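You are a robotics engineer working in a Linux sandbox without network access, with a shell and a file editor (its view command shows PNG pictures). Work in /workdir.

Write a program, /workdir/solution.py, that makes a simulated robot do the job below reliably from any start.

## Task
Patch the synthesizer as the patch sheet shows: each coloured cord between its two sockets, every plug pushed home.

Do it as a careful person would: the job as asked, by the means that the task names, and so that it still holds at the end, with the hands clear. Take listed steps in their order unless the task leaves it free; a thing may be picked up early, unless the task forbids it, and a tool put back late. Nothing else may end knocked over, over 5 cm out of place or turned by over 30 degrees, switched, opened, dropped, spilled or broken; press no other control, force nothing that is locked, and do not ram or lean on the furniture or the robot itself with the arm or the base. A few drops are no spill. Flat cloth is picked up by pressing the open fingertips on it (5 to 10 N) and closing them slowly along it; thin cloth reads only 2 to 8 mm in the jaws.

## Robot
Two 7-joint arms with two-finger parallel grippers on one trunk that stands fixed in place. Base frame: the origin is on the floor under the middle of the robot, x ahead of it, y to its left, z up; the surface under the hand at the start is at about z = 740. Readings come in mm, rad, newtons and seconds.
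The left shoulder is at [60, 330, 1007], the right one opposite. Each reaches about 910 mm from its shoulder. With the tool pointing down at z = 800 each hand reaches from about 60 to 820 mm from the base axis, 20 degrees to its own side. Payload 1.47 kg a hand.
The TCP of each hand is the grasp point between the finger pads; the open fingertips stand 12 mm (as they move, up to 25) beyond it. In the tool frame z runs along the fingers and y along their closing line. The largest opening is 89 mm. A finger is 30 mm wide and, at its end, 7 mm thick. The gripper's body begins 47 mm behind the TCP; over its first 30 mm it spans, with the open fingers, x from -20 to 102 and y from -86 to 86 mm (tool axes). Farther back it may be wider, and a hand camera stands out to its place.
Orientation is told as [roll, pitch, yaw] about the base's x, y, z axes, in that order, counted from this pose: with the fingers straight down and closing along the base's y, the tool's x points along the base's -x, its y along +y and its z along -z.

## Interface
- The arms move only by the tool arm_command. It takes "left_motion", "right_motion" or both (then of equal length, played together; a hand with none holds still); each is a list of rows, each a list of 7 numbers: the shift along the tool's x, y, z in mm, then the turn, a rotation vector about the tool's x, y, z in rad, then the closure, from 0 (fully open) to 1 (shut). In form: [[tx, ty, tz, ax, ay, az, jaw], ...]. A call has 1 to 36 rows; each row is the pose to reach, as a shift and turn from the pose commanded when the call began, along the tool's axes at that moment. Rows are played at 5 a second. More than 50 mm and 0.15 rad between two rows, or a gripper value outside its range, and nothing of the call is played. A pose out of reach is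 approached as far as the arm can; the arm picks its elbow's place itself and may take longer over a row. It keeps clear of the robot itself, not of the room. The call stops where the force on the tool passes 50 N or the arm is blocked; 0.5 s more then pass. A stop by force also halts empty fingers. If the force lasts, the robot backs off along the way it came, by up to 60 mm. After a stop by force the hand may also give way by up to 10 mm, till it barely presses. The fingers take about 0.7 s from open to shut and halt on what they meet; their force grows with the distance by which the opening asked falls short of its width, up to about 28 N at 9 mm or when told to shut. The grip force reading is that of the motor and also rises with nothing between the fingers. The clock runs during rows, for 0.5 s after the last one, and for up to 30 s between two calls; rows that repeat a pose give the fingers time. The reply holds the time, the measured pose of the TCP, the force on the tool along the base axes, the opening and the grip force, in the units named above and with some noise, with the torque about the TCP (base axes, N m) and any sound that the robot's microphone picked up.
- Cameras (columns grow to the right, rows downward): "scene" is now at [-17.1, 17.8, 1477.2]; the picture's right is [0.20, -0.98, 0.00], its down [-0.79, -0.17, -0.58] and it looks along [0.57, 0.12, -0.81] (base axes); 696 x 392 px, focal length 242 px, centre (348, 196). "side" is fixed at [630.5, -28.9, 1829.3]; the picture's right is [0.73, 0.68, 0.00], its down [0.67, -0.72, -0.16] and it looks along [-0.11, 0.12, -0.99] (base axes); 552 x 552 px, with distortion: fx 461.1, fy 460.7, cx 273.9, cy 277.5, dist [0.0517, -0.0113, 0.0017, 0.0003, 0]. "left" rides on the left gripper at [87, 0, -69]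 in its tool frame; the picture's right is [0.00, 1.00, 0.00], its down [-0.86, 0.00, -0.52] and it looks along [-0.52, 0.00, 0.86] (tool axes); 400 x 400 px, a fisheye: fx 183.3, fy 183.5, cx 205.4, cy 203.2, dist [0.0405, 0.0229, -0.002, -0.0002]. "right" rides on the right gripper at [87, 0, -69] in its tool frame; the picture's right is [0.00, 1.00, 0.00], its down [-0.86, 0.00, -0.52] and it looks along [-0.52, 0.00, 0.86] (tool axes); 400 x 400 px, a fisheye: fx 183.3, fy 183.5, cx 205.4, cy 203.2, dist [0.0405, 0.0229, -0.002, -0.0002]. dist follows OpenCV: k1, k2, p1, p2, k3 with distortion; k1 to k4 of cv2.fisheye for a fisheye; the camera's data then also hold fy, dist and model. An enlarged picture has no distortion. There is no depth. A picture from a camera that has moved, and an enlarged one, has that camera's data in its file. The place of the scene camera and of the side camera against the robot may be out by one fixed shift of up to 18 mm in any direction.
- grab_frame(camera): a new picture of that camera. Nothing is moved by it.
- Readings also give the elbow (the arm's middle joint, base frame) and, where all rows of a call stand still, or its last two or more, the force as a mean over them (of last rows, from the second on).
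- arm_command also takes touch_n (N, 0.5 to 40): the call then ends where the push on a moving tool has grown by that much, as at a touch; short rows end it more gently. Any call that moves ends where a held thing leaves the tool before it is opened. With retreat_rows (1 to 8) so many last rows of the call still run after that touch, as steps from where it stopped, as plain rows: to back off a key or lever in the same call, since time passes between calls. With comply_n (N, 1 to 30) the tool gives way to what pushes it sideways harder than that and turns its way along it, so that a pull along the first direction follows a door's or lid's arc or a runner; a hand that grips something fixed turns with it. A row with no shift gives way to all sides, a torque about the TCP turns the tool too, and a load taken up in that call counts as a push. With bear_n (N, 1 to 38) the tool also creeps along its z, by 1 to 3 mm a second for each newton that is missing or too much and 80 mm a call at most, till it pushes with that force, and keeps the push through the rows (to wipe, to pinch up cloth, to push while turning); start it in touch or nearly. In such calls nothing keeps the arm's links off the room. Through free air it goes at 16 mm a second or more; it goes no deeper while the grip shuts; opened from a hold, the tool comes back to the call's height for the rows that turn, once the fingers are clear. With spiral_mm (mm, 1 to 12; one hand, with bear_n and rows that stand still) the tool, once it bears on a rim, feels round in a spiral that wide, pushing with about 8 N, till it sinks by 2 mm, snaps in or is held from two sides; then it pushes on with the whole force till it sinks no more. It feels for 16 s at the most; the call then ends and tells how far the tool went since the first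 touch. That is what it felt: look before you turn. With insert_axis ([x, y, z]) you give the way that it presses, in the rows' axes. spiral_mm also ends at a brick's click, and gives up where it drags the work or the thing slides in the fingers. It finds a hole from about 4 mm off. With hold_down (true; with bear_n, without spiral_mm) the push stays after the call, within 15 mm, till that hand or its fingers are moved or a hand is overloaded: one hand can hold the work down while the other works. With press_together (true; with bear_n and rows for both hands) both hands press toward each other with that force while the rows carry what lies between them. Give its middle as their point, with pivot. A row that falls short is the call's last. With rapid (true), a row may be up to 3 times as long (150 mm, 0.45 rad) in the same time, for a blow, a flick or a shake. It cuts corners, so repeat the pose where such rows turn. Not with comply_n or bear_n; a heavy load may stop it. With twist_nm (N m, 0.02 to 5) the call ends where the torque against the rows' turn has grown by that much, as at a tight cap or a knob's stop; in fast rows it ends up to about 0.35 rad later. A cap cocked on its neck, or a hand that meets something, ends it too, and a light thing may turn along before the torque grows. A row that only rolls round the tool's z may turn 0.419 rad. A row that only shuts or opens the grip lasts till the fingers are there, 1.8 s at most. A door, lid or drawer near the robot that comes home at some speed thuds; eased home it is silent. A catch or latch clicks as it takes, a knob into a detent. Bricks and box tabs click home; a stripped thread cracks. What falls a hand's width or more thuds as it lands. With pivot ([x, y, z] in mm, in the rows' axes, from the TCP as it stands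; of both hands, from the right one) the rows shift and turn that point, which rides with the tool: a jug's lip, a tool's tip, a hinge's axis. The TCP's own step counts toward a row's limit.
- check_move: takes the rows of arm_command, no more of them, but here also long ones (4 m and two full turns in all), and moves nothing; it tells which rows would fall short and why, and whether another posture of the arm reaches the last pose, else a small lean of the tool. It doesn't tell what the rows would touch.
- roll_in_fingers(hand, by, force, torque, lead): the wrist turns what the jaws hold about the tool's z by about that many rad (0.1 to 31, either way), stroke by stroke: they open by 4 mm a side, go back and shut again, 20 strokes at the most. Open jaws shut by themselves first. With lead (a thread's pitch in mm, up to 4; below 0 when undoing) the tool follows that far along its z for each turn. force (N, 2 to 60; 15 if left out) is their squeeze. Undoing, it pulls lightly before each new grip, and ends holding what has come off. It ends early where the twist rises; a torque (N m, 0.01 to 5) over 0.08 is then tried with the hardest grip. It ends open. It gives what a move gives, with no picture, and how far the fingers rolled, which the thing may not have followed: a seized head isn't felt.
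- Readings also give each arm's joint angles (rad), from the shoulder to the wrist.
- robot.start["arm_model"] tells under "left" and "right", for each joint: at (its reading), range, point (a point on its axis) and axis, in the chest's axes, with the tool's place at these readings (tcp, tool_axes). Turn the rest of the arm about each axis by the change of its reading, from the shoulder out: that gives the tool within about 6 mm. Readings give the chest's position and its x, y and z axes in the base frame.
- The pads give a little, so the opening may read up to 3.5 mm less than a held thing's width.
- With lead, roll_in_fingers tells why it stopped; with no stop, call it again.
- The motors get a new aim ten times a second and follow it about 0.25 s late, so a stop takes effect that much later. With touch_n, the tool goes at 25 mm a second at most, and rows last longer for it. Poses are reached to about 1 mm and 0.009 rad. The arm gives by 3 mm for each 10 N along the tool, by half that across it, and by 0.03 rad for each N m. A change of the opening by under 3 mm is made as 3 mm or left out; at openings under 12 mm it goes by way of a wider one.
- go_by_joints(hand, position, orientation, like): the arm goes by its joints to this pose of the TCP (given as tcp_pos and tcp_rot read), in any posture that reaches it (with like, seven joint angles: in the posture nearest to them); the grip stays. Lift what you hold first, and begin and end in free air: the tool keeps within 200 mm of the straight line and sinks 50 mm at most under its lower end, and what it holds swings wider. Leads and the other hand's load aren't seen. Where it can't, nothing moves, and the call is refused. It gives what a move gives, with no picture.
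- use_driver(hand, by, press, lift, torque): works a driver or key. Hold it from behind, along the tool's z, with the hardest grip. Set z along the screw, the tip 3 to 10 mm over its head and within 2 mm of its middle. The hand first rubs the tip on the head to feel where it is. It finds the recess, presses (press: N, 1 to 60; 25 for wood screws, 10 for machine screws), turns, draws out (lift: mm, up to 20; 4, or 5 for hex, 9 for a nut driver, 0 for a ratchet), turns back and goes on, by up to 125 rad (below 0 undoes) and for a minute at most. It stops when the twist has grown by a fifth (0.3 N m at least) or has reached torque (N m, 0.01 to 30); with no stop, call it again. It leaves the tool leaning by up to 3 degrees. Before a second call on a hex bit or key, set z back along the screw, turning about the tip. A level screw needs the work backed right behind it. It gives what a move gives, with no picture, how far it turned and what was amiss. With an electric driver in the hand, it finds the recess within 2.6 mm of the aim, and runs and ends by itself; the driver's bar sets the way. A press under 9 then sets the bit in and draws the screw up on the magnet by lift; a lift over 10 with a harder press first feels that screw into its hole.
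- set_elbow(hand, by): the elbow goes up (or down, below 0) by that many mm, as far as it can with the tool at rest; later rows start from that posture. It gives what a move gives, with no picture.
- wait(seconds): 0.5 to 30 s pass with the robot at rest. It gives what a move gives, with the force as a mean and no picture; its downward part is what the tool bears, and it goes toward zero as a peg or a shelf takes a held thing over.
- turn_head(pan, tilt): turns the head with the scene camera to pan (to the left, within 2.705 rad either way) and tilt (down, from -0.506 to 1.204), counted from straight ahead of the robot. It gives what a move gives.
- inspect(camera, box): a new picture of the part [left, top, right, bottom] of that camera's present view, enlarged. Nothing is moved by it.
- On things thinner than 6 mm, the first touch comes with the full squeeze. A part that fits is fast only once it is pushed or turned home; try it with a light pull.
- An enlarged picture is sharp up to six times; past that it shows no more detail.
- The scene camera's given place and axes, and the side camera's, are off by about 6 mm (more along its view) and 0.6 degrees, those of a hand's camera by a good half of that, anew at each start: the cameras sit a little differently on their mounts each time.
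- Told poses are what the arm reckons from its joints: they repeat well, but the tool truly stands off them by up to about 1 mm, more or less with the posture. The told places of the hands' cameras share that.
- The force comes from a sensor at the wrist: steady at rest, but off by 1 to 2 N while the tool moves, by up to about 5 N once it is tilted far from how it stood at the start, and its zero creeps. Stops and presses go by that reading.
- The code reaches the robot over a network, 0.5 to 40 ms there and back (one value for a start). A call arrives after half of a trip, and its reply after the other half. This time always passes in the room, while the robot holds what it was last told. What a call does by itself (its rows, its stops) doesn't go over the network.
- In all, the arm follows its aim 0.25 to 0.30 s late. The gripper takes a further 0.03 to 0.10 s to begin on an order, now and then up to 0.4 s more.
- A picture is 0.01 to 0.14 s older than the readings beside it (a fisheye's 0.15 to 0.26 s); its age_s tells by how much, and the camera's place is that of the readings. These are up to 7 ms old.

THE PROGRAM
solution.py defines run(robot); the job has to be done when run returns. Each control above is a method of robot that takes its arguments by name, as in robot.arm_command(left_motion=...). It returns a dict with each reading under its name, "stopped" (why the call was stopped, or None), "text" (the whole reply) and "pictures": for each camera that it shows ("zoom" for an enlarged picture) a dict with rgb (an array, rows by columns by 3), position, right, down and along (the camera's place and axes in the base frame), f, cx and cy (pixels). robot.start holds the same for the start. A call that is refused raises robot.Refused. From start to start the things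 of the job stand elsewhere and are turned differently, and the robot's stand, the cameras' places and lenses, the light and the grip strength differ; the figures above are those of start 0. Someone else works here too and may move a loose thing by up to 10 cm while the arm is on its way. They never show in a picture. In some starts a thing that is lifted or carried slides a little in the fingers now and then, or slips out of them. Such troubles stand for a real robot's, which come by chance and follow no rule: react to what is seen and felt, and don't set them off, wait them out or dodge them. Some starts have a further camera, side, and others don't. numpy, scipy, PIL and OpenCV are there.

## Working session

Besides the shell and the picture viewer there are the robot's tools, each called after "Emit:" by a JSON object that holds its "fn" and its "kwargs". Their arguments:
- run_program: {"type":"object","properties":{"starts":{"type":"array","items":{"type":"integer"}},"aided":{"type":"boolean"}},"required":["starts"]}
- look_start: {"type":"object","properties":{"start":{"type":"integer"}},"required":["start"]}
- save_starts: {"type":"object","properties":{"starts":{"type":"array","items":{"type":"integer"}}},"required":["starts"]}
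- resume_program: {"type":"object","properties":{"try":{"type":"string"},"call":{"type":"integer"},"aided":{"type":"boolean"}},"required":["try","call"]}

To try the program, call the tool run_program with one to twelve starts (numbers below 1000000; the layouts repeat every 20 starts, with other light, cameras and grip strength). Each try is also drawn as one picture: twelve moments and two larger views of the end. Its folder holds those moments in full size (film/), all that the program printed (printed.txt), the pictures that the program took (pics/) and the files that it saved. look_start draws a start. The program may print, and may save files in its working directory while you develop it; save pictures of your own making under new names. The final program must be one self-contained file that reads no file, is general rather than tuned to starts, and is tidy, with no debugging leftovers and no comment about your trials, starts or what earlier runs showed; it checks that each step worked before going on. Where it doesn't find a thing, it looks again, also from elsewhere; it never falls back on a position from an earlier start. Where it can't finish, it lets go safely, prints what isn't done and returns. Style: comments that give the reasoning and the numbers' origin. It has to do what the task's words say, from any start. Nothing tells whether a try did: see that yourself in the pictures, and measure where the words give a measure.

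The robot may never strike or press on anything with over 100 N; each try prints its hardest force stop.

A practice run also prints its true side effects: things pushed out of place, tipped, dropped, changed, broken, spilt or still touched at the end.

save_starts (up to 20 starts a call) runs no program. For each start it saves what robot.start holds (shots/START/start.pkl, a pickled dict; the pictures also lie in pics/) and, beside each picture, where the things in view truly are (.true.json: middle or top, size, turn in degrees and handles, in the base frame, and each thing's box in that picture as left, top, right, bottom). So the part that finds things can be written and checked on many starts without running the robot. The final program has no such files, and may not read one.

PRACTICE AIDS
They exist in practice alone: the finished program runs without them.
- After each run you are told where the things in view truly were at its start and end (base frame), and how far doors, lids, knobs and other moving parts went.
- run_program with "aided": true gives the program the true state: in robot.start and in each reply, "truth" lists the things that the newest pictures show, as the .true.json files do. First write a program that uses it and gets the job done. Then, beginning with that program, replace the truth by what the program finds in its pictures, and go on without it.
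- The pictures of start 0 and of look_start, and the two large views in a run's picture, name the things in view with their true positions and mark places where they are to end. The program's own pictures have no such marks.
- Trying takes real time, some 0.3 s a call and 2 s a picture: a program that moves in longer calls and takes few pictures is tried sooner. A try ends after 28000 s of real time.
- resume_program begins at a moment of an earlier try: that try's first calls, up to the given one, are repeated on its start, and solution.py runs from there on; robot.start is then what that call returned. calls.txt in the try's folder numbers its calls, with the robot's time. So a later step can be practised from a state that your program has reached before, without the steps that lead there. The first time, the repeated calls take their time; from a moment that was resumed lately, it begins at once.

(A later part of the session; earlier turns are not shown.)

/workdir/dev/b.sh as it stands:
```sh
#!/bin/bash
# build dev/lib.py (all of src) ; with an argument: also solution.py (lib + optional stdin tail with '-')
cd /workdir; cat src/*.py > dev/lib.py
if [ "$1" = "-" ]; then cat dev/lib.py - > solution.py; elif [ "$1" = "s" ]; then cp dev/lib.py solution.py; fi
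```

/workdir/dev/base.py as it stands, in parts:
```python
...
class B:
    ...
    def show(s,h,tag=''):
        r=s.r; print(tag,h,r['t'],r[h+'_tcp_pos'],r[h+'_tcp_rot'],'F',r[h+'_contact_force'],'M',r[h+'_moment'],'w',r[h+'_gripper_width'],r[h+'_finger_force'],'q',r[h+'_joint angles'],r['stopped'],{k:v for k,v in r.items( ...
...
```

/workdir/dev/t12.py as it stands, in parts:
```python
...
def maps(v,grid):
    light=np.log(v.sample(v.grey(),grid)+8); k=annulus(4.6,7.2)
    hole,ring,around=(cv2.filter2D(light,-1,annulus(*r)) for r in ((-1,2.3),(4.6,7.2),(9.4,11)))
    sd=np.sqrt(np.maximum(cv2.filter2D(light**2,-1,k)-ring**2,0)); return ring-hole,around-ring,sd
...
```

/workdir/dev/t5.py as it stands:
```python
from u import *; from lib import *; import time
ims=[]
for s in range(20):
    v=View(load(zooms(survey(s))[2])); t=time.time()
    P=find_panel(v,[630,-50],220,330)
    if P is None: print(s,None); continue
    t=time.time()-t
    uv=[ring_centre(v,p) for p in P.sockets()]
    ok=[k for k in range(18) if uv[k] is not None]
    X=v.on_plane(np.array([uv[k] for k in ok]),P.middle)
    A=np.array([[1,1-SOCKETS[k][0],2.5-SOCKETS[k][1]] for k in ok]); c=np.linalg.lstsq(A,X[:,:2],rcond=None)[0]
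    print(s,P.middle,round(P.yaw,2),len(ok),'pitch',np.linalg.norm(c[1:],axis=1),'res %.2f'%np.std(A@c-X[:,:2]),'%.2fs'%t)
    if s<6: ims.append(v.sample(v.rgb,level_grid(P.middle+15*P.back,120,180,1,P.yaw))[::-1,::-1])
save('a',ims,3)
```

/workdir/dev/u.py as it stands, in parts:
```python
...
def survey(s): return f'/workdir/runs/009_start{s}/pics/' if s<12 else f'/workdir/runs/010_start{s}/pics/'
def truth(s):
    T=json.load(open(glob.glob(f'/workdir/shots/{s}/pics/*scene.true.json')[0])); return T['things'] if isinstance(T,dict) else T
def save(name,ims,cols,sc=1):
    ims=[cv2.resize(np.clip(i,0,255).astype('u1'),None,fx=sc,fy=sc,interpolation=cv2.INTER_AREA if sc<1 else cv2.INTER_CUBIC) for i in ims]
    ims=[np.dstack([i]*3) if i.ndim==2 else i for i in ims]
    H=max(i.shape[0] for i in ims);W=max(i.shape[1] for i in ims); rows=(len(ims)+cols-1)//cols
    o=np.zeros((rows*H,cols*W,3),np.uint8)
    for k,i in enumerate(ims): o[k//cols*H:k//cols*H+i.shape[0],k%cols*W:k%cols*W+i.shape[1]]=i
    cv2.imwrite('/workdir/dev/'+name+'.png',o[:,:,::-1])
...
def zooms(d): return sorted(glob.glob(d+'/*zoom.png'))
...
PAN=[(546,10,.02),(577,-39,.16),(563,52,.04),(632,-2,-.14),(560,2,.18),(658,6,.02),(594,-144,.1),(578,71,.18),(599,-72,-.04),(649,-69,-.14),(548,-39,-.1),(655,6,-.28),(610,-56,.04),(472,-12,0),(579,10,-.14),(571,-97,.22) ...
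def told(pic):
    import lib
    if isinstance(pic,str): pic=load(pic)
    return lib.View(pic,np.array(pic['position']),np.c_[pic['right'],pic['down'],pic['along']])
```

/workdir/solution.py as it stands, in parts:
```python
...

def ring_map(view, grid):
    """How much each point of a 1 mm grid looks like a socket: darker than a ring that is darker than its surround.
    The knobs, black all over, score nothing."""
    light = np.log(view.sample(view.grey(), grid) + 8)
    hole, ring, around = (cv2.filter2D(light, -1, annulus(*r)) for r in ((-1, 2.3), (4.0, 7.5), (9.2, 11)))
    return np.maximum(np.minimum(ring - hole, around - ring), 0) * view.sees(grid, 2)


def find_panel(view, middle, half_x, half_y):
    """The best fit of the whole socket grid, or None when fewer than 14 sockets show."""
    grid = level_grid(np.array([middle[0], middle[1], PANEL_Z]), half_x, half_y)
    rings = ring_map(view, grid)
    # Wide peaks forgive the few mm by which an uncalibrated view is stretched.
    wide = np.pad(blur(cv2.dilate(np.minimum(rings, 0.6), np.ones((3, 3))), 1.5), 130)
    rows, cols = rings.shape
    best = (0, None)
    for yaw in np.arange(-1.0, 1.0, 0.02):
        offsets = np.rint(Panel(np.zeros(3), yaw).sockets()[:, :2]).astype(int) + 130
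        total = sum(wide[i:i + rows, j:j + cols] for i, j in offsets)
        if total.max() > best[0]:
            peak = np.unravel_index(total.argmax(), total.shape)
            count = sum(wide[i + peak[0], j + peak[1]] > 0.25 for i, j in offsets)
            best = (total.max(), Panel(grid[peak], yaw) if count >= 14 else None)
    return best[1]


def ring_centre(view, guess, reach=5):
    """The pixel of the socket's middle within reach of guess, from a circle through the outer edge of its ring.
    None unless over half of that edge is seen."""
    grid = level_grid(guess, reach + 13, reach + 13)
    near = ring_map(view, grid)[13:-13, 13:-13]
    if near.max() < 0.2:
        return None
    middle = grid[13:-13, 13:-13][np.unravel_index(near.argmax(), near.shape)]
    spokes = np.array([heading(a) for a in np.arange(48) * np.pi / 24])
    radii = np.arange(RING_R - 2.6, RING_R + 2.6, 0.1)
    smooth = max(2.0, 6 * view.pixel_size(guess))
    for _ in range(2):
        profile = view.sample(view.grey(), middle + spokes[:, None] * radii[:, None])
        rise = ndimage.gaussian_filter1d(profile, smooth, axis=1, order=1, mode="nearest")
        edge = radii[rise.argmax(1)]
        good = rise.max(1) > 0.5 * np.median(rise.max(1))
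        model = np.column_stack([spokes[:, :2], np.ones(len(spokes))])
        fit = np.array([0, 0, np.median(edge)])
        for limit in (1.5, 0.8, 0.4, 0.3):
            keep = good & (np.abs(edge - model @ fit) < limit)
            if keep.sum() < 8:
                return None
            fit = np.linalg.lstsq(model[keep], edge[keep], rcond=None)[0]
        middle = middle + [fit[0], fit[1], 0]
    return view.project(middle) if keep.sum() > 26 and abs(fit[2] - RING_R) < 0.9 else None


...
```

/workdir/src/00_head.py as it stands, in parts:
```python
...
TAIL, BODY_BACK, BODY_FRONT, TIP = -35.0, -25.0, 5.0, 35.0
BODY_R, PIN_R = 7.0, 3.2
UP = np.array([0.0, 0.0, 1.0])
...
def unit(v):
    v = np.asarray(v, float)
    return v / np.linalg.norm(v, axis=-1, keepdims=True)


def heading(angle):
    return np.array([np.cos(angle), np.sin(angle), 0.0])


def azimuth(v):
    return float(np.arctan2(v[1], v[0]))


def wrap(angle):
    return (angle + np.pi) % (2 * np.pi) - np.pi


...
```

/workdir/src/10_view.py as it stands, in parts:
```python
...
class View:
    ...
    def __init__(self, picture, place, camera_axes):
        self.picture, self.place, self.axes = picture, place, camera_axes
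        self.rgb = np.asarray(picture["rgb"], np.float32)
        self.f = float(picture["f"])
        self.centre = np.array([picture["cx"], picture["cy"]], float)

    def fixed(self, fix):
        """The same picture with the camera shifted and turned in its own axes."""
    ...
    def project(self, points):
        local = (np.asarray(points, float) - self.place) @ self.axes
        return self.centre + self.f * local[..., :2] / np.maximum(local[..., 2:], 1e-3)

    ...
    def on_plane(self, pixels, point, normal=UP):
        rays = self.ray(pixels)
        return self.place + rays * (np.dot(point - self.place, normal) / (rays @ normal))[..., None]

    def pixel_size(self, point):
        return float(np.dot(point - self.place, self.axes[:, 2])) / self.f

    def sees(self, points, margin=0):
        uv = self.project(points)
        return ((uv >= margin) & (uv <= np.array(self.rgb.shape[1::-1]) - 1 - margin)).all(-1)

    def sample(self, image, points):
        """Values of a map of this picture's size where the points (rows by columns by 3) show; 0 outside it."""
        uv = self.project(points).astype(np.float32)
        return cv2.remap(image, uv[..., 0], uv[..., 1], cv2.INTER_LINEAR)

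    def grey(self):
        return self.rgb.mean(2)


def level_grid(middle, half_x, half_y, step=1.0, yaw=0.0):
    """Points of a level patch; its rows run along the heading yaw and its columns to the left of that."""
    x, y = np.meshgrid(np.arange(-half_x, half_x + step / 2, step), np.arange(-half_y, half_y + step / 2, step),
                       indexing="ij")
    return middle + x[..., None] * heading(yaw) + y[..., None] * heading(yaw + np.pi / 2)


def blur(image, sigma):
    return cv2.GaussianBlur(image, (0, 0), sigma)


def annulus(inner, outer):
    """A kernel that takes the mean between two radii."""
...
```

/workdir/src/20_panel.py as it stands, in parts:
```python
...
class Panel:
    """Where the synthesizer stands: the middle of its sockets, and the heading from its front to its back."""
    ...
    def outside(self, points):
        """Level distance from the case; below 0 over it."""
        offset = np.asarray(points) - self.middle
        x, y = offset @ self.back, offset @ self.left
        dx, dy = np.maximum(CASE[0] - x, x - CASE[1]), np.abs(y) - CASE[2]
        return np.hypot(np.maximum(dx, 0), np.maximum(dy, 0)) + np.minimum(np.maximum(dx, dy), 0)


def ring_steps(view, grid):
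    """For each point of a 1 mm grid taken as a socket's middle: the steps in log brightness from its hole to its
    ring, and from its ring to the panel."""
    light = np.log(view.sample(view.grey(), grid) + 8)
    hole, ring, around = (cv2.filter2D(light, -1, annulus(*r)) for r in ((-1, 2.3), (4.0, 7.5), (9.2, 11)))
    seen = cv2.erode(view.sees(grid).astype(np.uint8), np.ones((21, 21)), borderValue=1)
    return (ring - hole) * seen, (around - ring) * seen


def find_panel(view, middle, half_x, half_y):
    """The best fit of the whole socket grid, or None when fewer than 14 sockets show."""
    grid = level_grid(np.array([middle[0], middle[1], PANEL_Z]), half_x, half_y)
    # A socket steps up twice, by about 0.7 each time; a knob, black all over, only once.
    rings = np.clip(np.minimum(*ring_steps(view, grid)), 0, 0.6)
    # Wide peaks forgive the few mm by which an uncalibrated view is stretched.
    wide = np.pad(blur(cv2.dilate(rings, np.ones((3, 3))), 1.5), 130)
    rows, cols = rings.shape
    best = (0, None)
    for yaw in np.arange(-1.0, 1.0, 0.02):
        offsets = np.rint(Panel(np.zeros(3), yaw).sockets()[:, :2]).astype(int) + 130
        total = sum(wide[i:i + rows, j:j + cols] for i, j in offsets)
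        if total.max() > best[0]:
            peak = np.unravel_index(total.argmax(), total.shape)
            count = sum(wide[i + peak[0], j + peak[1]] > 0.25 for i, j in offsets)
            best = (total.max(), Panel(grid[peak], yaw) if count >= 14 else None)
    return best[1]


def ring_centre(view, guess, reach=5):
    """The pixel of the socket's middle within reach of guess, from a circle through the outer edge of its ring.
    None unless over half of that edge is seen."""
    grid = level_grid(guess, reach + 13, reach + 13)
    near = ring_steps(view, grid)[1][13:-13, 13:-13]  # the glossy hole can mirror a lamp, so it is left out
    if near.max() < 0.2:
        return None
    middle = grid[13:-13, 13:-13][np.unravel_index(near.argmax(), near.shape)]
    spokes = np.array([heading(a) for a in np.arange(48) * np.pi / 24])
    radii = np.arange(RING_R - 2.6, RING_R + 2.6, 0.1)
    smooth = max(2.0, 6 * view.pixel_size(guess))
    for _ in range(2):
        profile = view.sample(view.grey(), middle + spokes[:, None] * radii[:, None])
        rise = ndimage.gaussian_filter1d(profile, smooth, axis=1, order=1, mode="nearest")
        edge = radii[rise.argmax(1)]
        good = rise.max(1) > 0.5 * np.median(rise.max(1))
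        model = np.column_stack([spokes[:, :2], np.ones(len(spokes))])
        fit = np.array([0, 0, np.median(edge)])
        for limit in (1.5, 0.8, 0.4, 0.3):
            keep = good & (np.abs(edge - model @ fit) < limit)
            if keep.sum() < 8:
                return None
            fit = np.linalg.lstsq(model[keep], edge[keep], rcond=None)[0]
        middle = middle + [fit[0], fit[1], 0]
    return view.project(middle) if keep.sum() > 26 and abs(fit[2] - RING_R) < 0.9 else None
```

```bash
cd /workdir && python3 - <<'E'
p='src/20_panel.py'; s=open(p).read()
old=s[s.index('def ring_steps'):s.index('def find_panel')]
new='''def ring_map(view, grid):
    """How much each point of a 1 mm grid looks like a socket's middle (0.35 for a clear one, 0 for none): an even
    ring, 0.75 darker in log brightness than the panel. Knobs are far darker and uneven. The glossy hole can mirror
    a lamp, so it is left out."""
    light = np.log(view.sample(view.grey(), grid) + 8)
    ring, square, around = (cv2.filter2D(image, -1, annulus(*radii)) for image, radii in
                            ((light, (4.8, 7.0)), (light ** 2, (4.8, 7.0)), (light, (9.4, 11))))
    uneven = np.sqrt(np.maximum(square - ring ** 2, 0))
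    seen = cv2.erode(view.sees(grid).astype(np.uint8), np.ones((21, 21)), borderValue=1)
    return np.maximum(0.6 - np.abs(around - ring - 0.75) - 1.5 * uneven, 0) * seen


'''
s=s.replace(old,new)
s=s.replace("""    # A socket steps up twice, by about 0.7 each time; a knob, black all over, only once.
    rings = np.clip(np.minimum(*ring_steps(view, grid)), 0, 0.6)
""","    rings = ring_map(view, grid)\n")
s=s.replace("ring_steps(view, grid)[1][13:-13, 13:-13]  # the glossy hole can mirror a lamp, so it is left out","ring_map(view, grid)[13:-13, 13:-13]").replace("near.max() < 0.2","near.max() < 0.08")
s=s.replace("np.ones((3, 3))), 1.5)","np.ones((5, 5))), 1.2)").replace("> 0.25 for","> 0.12 for").replace("count >= 14","count >= least").replace("half_x, half_y):\n    \"\"\"The best fit of the whole socket grid, or None when fewer than 14 sockets show.","half_x, half_y, least=14):\n    \"\"\"The best fit of the whole socket grid, or None when too few sockets show.")
open(p,'w').write(s)
E
dev/b.sh; cd dev; sed -i 's/View(load(zooms(survey(s))\[2\]))/told(zooms(survey(s))[2])/' t5.py; python3 t5.py | cut -c1-40 | paste - - - -; cat > t13.py <<'E'
from u import *; from lib import *
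for s in range(20):
  out=[]
  for k in (0,1):
    v=told(zooms(survey(s))[k]); P=Panel([*PAN[s][:2],790],PAN[s][2])
    uv=np.dstack(np.meshgrid(np.arange(696),np.arange(392))); X=v.on_plane(uv,np.array([0,0,747.]))
    m=(abs(X[...,1])<600)&(X[...,0]<800)&(P.outside(v.on_plane(uv,P.middle))>8)&(P.outside(X)>8)&((X[...,0]<700)|(abs(X[...,1])>330))
    g=np.median(v.rgb[m],0); im=v.rgb/g*g.mean()
    hsv=cv2.cvtColor((im/255).astype('f4'),cv2.COLOR_RGB2HSV)
    sat=cv2.erode(((hsv[...,1]>.25)&(hsv[...,2]>.3)&m).astype('u1'),np.ones((5,5)))>0
    H=(hsv[...,0][sat]+20)%360-20; o=''
    for lo,hi in ((-20,12),(12,36),(36,70),(70,170),(170,245),(245,320)):
        q=(H>lo)&(H<hi)
        if q.sum()>30: o+=' H%3d±%d S%.2f V%.2f'%(np.median(H[q]),H[q].std(),np.median(hsv[...,1][sat][q]),np.median(hsv[...,2][sat][q]))
    out.append('%s%s'%(g.astype(int),o))
  if s%2==0: print(s,*out)
E
python3 t13.py
```

```text
0 [546.  10. 790.] 0.02 18 pitch [36.39 	1 [577. -39. 790.] 0.16 18 pitch [37.   	2 [563.  52. 790.] 0.04 18 pitch [37.38 	3 [632.  -2. 790.] -0.14 18 pitch [37.18
4 [560.   2. 790.] 0.18 18 pitch [36.89 	5 [658.   6. 790.] 0.02 18 pitch [36.83 	6 [ 593. -144.  790.] 0.1 18 pitch [36.7	7 [578.  71. 790.] 0.18 18 pitch [38.11 
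8 [599. -71. 790.] -0.04 18 pitch [36.87	9 [649. -69. 790.] -0.14 18 pitch [37.26	10 [548. -39. 790.] -0.1 18 pitch [36.85	11 [655.   5. 790.] -0.28 18 pitch [37.7
12 [610. -56. 790.] 0.04 18 pitch [36.57	13 [472. -12. 790.] 0.0 18 pitch [36.35 	14 [579.  10. 790.] -0.14 18 pitch [36.6	15 [571. -97. 790.] 0.22 18 pitch [37.05
16 [561. -21. 790.] 0.18 18 pitch [36.37	17 [655. -37. 790.] -0.34 18 pitch [37.6	18 [623. -33. 790.] -0.08 18 pitch [36.7	19 [ 685. -163.  790.] 0.3 18 pitch [37.
0 [87 86 80] H  3±0 S0.72 V0.86 H132±0 S0.50 V0.64 H215±0 S0.64 V0.79 H272±0 S0.46 V0.71 [82 80 74] H 29±1 S0.76 V0.88 H 50±1 S0.71 V0.88
2 [87 80 74] H  3±0 S0.74 V0.79 H130±0 S0.51 V0.59 H270±1 S0.48 V0.67 [105  96  87] H 31±1 S0.57 V0.48 H 39±9 S0.34 V0.54 H 71±0 S0.42 V1.00
4 [78 79 75] H  3±0 S0.74 V0.77 H132±1 S0.50 V0.58 H216±0 S0.64 V0.69 H271±0 S0.47 V0.66 [75 75 72] H 29±1 S0.76 V0.86 H 50±0 S0.72 V0.84
6 [119 109  99] H  4±1 S0.68 V0.87 H 33±2 S0.46 V0.51 H 37±1 S0.40 V0.63 H136±7 S0.45 V0.76 H215±0 S0.63 V0.87 H267±1 S0.45 V0.82 [84 77 71] H 30±1 S0.68 V0.90 H 54±2 S0.62 V0.91
8 [123 116 112] H 33±1 S0.46 V0.60 H 37±0 S0.29 V0.60 H134±1 S0.46 V0.78 H214±0 S0.58 V0.89 H271±0 S0.42 V0.83 [90 85 82] H 30±1 S0.69 V0.93 H 53±2 S0.61 V0.93
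10 [98 93 89] H  3±0 S0.69 V0.80 H133±1 S0.47 V0.66 H214±0 S0.61 V0.74 H270±1 S0.45 V0.71 [78 74 70] H 28±1 S0.77 V0.73 H 51±2 S0.62 V0.83
12 [108 100  93] H  3±0 S0.71 V0.91 H 30±2 S0.41 V0.50 H 36±0 S0.31 V0.56 H131±0 S0.47 V0.72 H215±0 S0.61 V0.83 H271±1 S0.46 V0.80 [99 91 83] H 30±2 S0.75 V0.92 H 62±7 S0.62 V0.94
14 [97 97 96] H  3±0 S0.72 V0.89 H132±1 S0.49 V0.67 H215±1 S0.62 V0.81 [91 91 90] H 29±1 S0.70 V0.99 H 53±2 S0.60 V1.00
16 [ 99 101  99] H  3±0 S0.71 V0.86 H133±1 S0.47 V0.67 H215±1 S0.62 V0.77 H272±0 S0.45 V0.72 [76 78 77] H 28±1 S0.76 V0.93 H 49±0 S0.72 V0.93
18 [107 102  94] H  4±0 S0.71 V0.90 H132±1 S0.49 V0.71 H215±0 S0.62 V0.88 H270±0 S0.45 V0.79 [90 85 78] H 29±1 S0.76 V0.93 H 50±2 S0.73 V0.86
```

```bash
cd /workdir && cat > src/30_plugs.py <<'E'
# ---------------------------------------------------------------------------------------------------- plugs

# Hue in degrees after white balance, and how far it may stray: about half the way to the next colour.
HUES = {"red": (3, 14), "orange": (30, 13), "yellow": (56, 16), "green": (132, 40), "blue": (215, 28),
        "purple": (271, 28)}
COLOURS = ("white", *HUES)


def balanced(view):
    """The picture without its colour cast: table, panel and sheet are grey, and fill most of it."""
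    pixels = view.rgb[::4, ::4].reshape(-1, 3)
    top = pixels.max(1)
    grey = pixels[(pixels.min(1) > 0.68 * top) & (top > 40) & (top < 245)]
    cast = np.median(grey / grey.mean(1, keepdims=True), axis=0) if len(grey) > 100 else np.ones(3)
    rgb = (view.rgb / cast).astype(np.float32)
    return np.where(view.rgb > 250, rgb.max(2, keepdims=True), rgb)  # a channel that is cut off stays the top one


def colour_map(view, colour):
    """How much each pixel shows a cord of that colour, from 0 to 1."""
    if colour not in view.maps:
        hue, saturation, value = cv2.split(cv2.cvtColor(balanced(view), cv2.COLOR_RGB2HSV))
        if colour == "white":  # twice as bright as the table, which is the picture's middle grey
            middle = value[(value > 35) & (value < 170)]
            table = np.median(middle) if middle.size else 100.0
            share = np.clip((value / table - 1.3) / 0.5, 0, 1) * np.clip((0.3 - saturation) / 0.1, 0, 1)
        else:  # cords have a saturation of 0.45 to 0.75
            stray = np.abs((hue - HUES[colour][0] + 180) % 360 - 180) / HUES[colour][1]
            share = np.clip((saturation * value / (value + 25) - 0.14) / 0.2, 0, 1) * np.clip(3.5 - 3 * stray, 0, 1)
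        view.maps[colour] = share.astype(np.float32)
    return view.maps[colour]


class Plug:
    """A plug as seen: its middle, the way its tip points, and how well its outline fitted (1 at best)."""

    def __init__(self, colour, middle, axis, score=0.0):
        self.colour, self.middle, self.axis, self.score = colour, np.asarray(middle, float), unit(axis), score

    def at(self, along):
        return self.middle + np.multiply.outer(along, self.axis)


def outline_score(view, share, colour, middles, directions, slack):
    """For many poses at once: the colour slack mm inside the body's outline minus that slack mm outside it."""
    sight = unit(middles - view.place)
    cosine = np.sum(sight * directions, 1, keepdims=True)
    side = unit(np.cross(directions, sight) + 1e-9)
    bulge = np.cross(side, directions) * -np.sign(cosine)  # where the front rim sticks out farthest in the picture
    lengthwise = slack / np.sqrt(np.maximum(1 - cosine ** 2, 0.2))
    inside, outside = [], []
    for along, sign in itertools.product(np.linspace(BODY_BACK + 3, BODY_FRONT - 3, 5), (1, -1)):
        inside.append(along * directions + sign * (BODY_R - slack) * side)
        outside.append(along * directions + sign * (BODY_R + slack) * side)
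    # The strain relief hides the middle of the back rim; on the front one a bright pin would pass for white.
    front = (0.75, 0.85) if colour == "white" else (0.2, 0.5, 0.8)
    for end, way, places in ((BODY_FRONT, 1, front), (BODY_BACK, -1, (0.8,))):
        for aside, sign in itertools.product(places, (1, -1)):
            rim = end * directions + BODY_R * (sign * aside * side + way * np.sqrt(1 - aside ** 2) * bulge)
            inside.append(rim - way * lengthwise * directions)
            outside.append(rim + way * lengthwise * directions)
    step = view.sample(share, middles + np.array(inside)) - view.sample(share, middles + np.array(outside))
    return step.mean(0)


def fit_plug(views, plug, shifts, tilts, rounds=(3.0, 3.0, 2.2, 2.2, 1.5, 1.5, 1.2, 1.0, 1.0, 1.0)):
    """The pose near plug whose outline fits the views best. shifts and tilts are the ways, each as long as its
    uncertainty, in which its middle and its axis are free. A cloud of poses is narrowed down round by round."""
    free = len(shifts) + len(tilts)
    random = np.random.default_rng(0)
    mean, spread = np.zeros(free), np.eye(free)
    body = plug.at((BODY_BACK + BODY_FRONT) / 2)

    def poses(cloud):
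        directions = unit(plug.axis + cloud[:, len(shifts):] @ np.array(tilts))
        return body + cloud[:, :len(shifts)] @ np.array(shifts) - (BODY_BACK + BODY_FRONT) / 2 * directions, directions

    def scores(cloud, slack, soft):
        return np.mean([outline_score(v, blur(colour_map(v, plug.colour), soft / v.pixel_size(body)), plug.colour,
                                      *poses(cloud), slack) for v in views], 0)

    for slack in rounds:
        cloud = random.multivariate_normal(mean, spread, 300 * free)
        best = cloud[np.argsort(scores(cloud, slack, 0.7 * slack))[-15 * free:]]
        mean, spread = best.mean(0), 2 * np.cov(best.T) + 1e-6 * np.eye(free)
    middle, axis = poses(mean[None])
    return Plug(plug.colour, middle[0], axis[0], float(scores(mean[None], 1.8, 0.3)[0]))


def cord_side(view, plug):
    """Above 0 when the cord leaves the plug at the end that is taken for its back. A pin is neither coloured nor,
    where it mirrors something white, does it go on beyond its 30 mm."""
    share = colour_map(view, plug.colour)
    side = unit(np.cross(plug.axis, plug.middle - view.place))
    reach = np.arange(24, 64, 3.0)
    fan = np.linspace(-1, 1, 31)[:, None] * (reach - 18) * 0.6
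    body = plug.at((BODY_BACK + BODY_FRONT) / 2)
    back, front = (view.sample(share, body + way * reach[:, None] * plug.axis + fan[..., None] * side).max(0).mean()
                   for way in (-1, 1))
    return float(back - front)


def plugs_in(view, colour, grid, allowed):
    """The plugs that lie level at the allowed points of a 1 mm grid, the clearest first."""
    share = colour_map(view, colour)
    thick = cv2.filter2D(view.sample(share, grid), -1, annulus(-1, 6)) * allowed  # a cord alone fills half of this disc
    soft = blur(share, 1.5 / view.pixel_size(grid[0, 0]))
    found = []
    while thick.max() > 0.72 and len(found) < 8:
        peak = grid[np.unravel_index(thick.argmax(), thick.shape)]
        near = np.linalg.norm(grid - peak, axis=2)
        spots = grid[(near < 14) & (thick > thick.max() - 0.12)][::3]
        ways = np.array([heading(a) for a in np.arange(36) * np.pi / 18])
        directions = np.tile(ways, (len(spots), 1))
        middles = np.repeat(spots, len(ways), 0) - (BODY_BACK + BODY_FRONT) / 2 * directions
        best = outline_score(view, soft, colour, middles, directions, 2.5).argmax()
        plug = Plug(colour, middles[best], directions[best])
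        if cord_side(view, plug) < 0:
            plug = Plug(colour, plug.at(BODY_BACK + BODY_FRONT), -plug.axis)
        plug = fit_plug([view], plug, 2 * np.eye(3)[:2], [0.1 * np.cross(UP, plug.axis)], (2.2, 1.5, 1.5, 1.2, 1.2))
        thick[(near < 6) | (distance_to_segment(grid, *plug.at([BODY_BACK - 5, BODY_FRONT])) < 10)] = 0
        found.append(plug)
    return sorted((p for p in found if p.score > 0.45), key=lambda p: -p.score)


E
python3 - <<'E'
p='src/00_head.py'; s=open(p).read()
s+='''def distance_to_segment(points, start, end):
    share = np.clip((points - start) @ (end - start) / np.sum((end - start) ** 2), 0, 1)
    return np.linalg.norm(points - start - share[..., None] * (end - start), axis=-1)


'''
open(p,'w').write(s)
p='src/10_view.py'; s=open(p).read()
s=s.replace('''picture["cy"]], float)
''','''picture["cy"]], float)
        self.maps = {}
''',1)
s=s.replace("        uv = self.project(points).astype(np.float32)\n","        uv = np.clip(self.project(points), -9, 9999).astype(np.float32)\n")
open(p,'w').write(s)
E
dev/b.sh; cd dev; cat >> u.py <<'E'
def draw_plug(im,v,p,col=(0,255,255)):
    side=np.cross(p.axis,p.middle-v.place); side/=np.linalg.norm(side)
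    pts=[p.at(a)+r*side for a,r in ((-25,7),(5,7),(5,3),(35,3),(35,-3),(5,-3),(5,-7),(-25,-7))]
    cv2.polylines(im,[np.rint(v.project(np.array(pts))*8).astype(np.int32)],True,col,1,cv2.LINE_AA,3)
E
cat > t14.py <<'E'
from u import *; from lib import *; import time,sys
ims=[]
for s in range(20):
  P=Panel([*PAN[s][:2],790],PAN[s][2]); o=''; t=time.time(); T=[x for x in truth(s) if 'plug' in x['name']]; E=[]
  for k in (0,1):
    v=told(zooms(survey(s))[k]); im=v.rgb.astype('u1')
    g=level_grid(np.array([600,320*(1-2*k),747.]),240,320)
    al=(P.outside(v.on_plane(v.project(g),P.middle))>3)&(P.outside(g)>3)&v.sees(g,3)
    for c in COLOURS:
        L=plugs_in(v,c,g,al)
        if L: o+=' %s%s'%(c[0],'/'.join('%.2f'%p.score+('' if abs(wrap(azimuth(p.axis)-np.pi))<.9 else '!') for p in L))
        for p in L:
            draw_plug(im,v,p)
            for x in T:
                if x['name'].startswith(c) and np.linalg.norm(x['centre']-p.middle)<35: E.append([*(p.middle-x['centre'])[:2],wrap(2*(azimuth(p.axis)-np.radians(x['yaw']-90)))/2*57])
    ims.append(im)
  print(s,o,np.std(E,0).round(1),'%.1fs'%(time.time()-t))
save('a',[ims[i] for i in (4,5,12,13,26,27,36,37)],2)
E
python3 t14.py
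```

```text
0  w0.74/0.59/0.59!/0.46! r0.89/0.88 y0.63! g0.84/0.70 b0.88/0.88/0.66! p0.83/0.81 w0.56/0.56!/0.45! o0.82/0.80/0.51 y0.90/0.89 p0.66! [ 7.8 17.7  1.4] 3.6s
1  w0.77/0.63/0.59!/0.55! r0.87/0.87/0.66! o0.65! y0.67! g0.80/0.77 b0.87/0.86/0.66! p0.82/0.77 w0.99/0.98/0.60! o0.82/0.80/0.46 y0.81/0.79 p0.63! [0.7 1.6 0.4] 5.2s
2  w0.58/0.57!/0.46! r0.89/0.88 o0.50! g0.82/0.81/0.46! b0.88/0.86 p0.83/0.82 w0.97/0.58!/0.56!/0.56/0.56 o0.48!/0.46 y0.84/0.83 [ 3.1 16.9  0.4] 4.2s
3  r0.85/0.84 o0.51 g0.80/0.80 b0.89/0.88 p0.80/0.79/0.45! w0.94/0.93 o0.83/0.82 y0.87/0.86/0.50! [ 5.8 18.2  0.5] 3.3s
4  w0.64/0.56!/0.55!/0.53!/0.50!/0.48! r0.89/0.88 o0.67! y0.67! g0.84/0.82 b0.88/0.88/0.67! p0.86/0.85/0.66! w0.97/0.97/0.56/0.56! o0.85/0.83/0.49/0.47! y0.85/0.84 p0.54! [ 7.7 15.5  0.6] 3.8s
5  r0.88/0.87 o0.50 g0.82/0.80 b0.88/0.88 p0.80/0.75 w0.83/0.82/0.56! o0.73/0.72 y0.86/0.85 [ 7.  16.8  1. ] 3.2s
6  w0.50 r0.88/0.87 o0.57!/0.56/0.51!/0.46 g0.90/0.82 b0.87/0.86 p0.82/0.78 w0.98/0.97/0.59/0.51!/0.49!/0.48! o0.85/0.78/0.52!/0.47 y0.86/0.85 b0.66! [ 6.5 15.9  0.3] 4.3s
7  r0.87/0.86 o0.76/0.47! g0.83/0.83 b0.87/0.86 p0.84/0.81/0.46! w0.97/0.90 o0.48!/0.48/0.47! y0.81/0.81 [ 5.5 16.1  0.6] 3.6s
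8  w0.53! r0.86/0.86 o0.61/0.55 g0.80/0.77 b0.88/0.84 p0.76/0.76 w0.95/0.91 o0.85/0.84/0.64 y0.87/0.84 [ 6.4 15.6  0.7] 3.4s
9  r0.87/0.87 o0.53 g0.92/0.84/0.48 b0.87/0.86 p0.79/0.77 w0.97/0.95 o0.84/0.82 y0.85/0.80 [ 5.7 17.2  0.7] 3.4s
10  w0.60/0.50!/0.48! r0.88/0.85/0.66! y0.64! g0.75/0.73 b0.86/0.85/0.64!/0.46! p0.81/0.78 w0.96/0.54!/0.51!/0.47! o0.80/0.79 y0.88/0.84 p0.46 [ 4.9 16.   0.7] 4.5s
11  w0.57! r0.83/0.74 o0.51 g0.83/0.82 b0.87/0.86 p0.83/0.81/0.49! w0.98/0.98 o0.68/0.65 y0.81/0.79 [ 8.4 16.7  0.9] 3.4s
12  w0.78/0.57!/0.52!/0.49!/0.47!/0.46! r0.86/0.86 o0.51!/0.47/0.45! g0.84/0.81 b0.87/0.87/0.66! p0.83/0.80/0.64! w0.98/0.93/0.58/0.56!/0.56! o0.83/0.73/0.48 y0.86/0.85 [ 7.8 17.9  0.7] 5.8s
13  w0.79/0.69!/0.67/0.55!/0.52! r0.91/0.88/0.67!/0.58!/0.50/0.48! y0.67! g0.80/0.79 b0.98/0.96/0.66! p0.83/0.81 w0.56!/0.56 o0.88/0.86/0.71! y0.89/0.87/0.45! g0.65! p0.65! [ 8.5 10.   0.5] 4.6s
14  w0.56!/0.55!/0.53!/0.47!/0.46! r0.86/0.86 o0.54 g0.77/0.77 b0.87/0.87 p0.80/0.73 w0.97/0.96/0.56! o0.89/0.88/0.54! y0.81/0.81/0.48 [3.3 2.1 0.6] 4.1s
15  w0.76/0.75/0.61/0.48! r0.86/0.84/0.67! o0.61/0.55 g0.85/0.83 b0.88/0.88/0.67! p0.83/0.82 w0.83/0.57!/0.55!/0.50!/0.48!/0.46! o0.88/0.82 y0.86/0.85 p0.65! [1.4 2.4 0.6] 4.6s
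16  w0.57!/0.55!/0.52!/0.50!/0.48! r0.90/0.89 o0.62! g0.92/0.89 b0.87/0.83 p0.82/0.81 w0.94/0.56!/0.50! o0.87/0.87/0.51/0.46 y0.89/0.85 [ 7.4 18.   0.5] 4.1s
17  r0.86/0.85/0.47! o0.54!/0.54!/0.53/0.50 g0.84/0.83 b0.87/0.86 p0.78/0.77 w0.99/0.95 o0.78/0.76 y0.81/0.80 [ 3.3 10.2  0.8] 3.8s
18  w0.74/0.63/0.58!/0.51!/0.50!/0.49! r0.86/0.84 o0.54!/0.50 g0.79/0.77/0.46! b0.87/0.87/0.65! p0.84/0.83 w0.95/0.55! o0.77/0.77 y0.78/0.75 [ 5.6 18.4  0.9] 5.1s
19  w0.51 r0.88/0.88 o0.57!/0.56/0.56!/0.54/0.53/0.51 g0.82/0.80 p0.82/0.82 w0.98/0.95 o0.87/0.84 y0.87/0.86 b0.89/0.86 [ 6.  18.   1.1] 4.7s
```

View /workdir/dev/a.png

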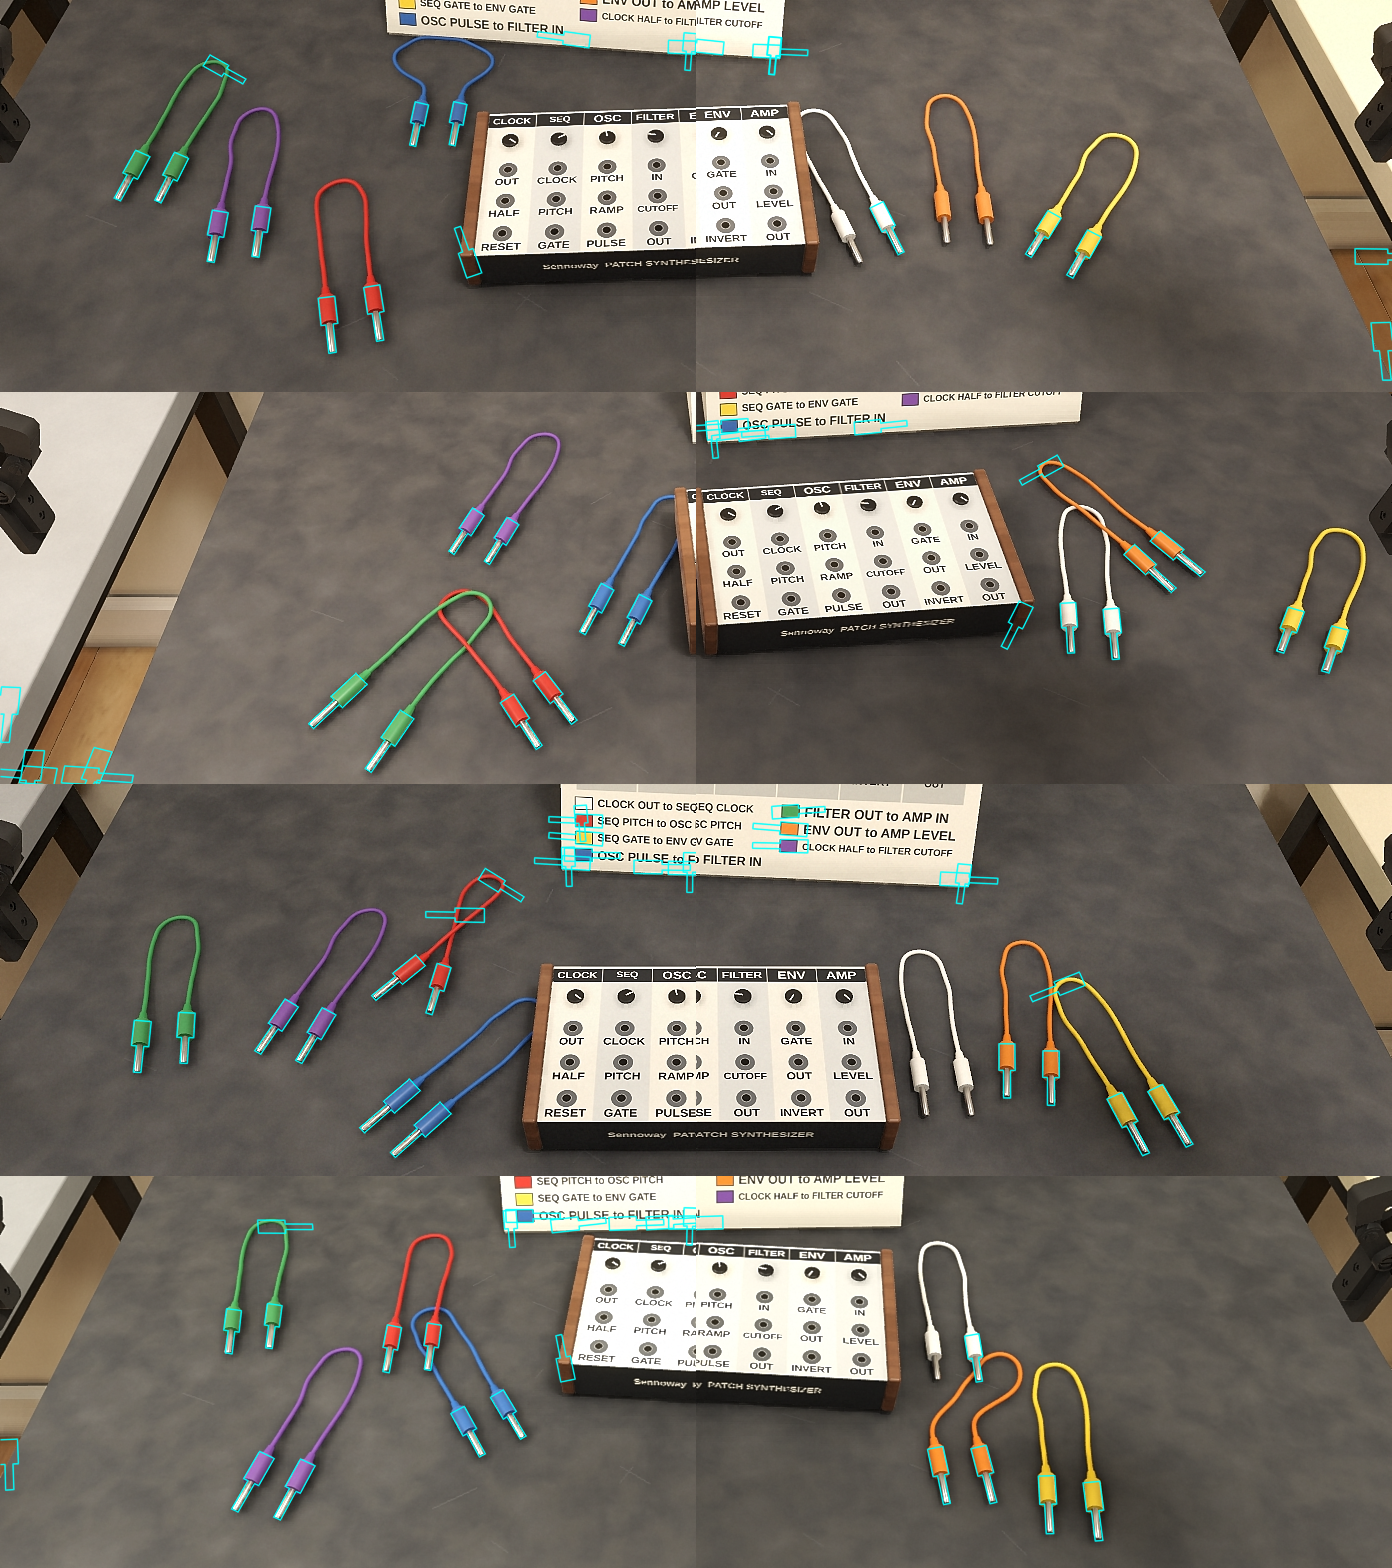

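```bash
cd /workdir/dev; cat > t15.py <<'E'
from u import *; from lib import *
from scipy.optimize import least_squares
v=told(zooms(survey(1))[3]); uv=np.array([(163,54.5),(591,29),(581,329),(197,360)])
def pts(x):
    l=heading(x[2]+np.pi/2); u=np.cos(x[3])*UP+np.sin(x[3])*heading(x[2]); o=np.array([x[0],x[1],740])
    return o,l,u,np.array([o+x[4]/2*l+x[5]*u,o-x[4]/2*l+x[5]*u,o-x[4]/2*l,o+x[4]/2*l])
f=least_squares(lambda x:(v.project(pts(x)[3])-uv).ravel(),[750,0,0,.2,420,300]); print(f.x,f.fun)
o,l,u,_=pts(f.x); a,b=np.meshgrid(np.arange(220,-220,-.5),np.arange(350,-10,-.5))
im=v.sample(v.rgb,o+a[...,None]*l+b[...,None]*u).astype('u1')
for k in range(0,350,20): cv2.putText(im,str(k),(0,(350-k)*2),0,.35,(255,0,0)); cv2.line(im,(0,(350-k)*2),(30,(350-k)*2),(255,0,0))
for k in range(-200,220,20): cv2.putText(im,str(k),((220-k)*2,10),0,.35,(255,0,0)); cv2.line(im,((220-k)*2,0),((220-k)*2,30),(255,0,0))
save('a',[im],1)
E
python3 t15.py
```

```text
[759.43 -68.76   0.12   0.54 422.73 301.61] [ 0.19 -0.1   0.03  0.08 -0.05 -0.2  -0.2   0.22]
```

View /workdir/dev/a.png

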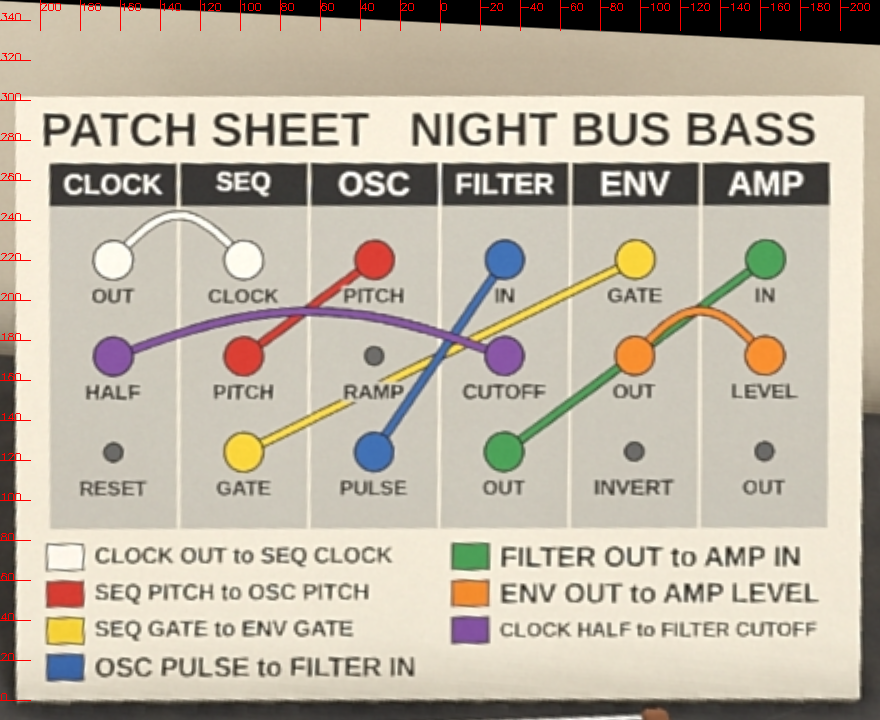

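```bash
cd /workdir/dev
cat > t16.py <<'E'
from u import *; from lib import *
ims=[]
for s in (0,2,6,10,13,15,16,19):
    v=told(sorted(glob.glob(survey(s)+'00[1-9]_scene.png'))[0]); im=v.sample(v.rgb,level_grid(np.array([650,0,740.]),550,900,2))[::-1,::-1].astype('u1').copy()
    for x in range(200,1200,100): cv2.line(im,(440,(1200-x)//2),(460,(1200-x)//2),(255,0,0)); cv2.putText(im,str(x),(462,(1200-x)//2),0,.5,(255,255,0))
    cv2.putText(im,str(s),(10,30),0,1,(255,0,0),2); ims.append(im)
save('a',ims,3,.55)
E
python3 t16.py
```

```text
(no output)
```

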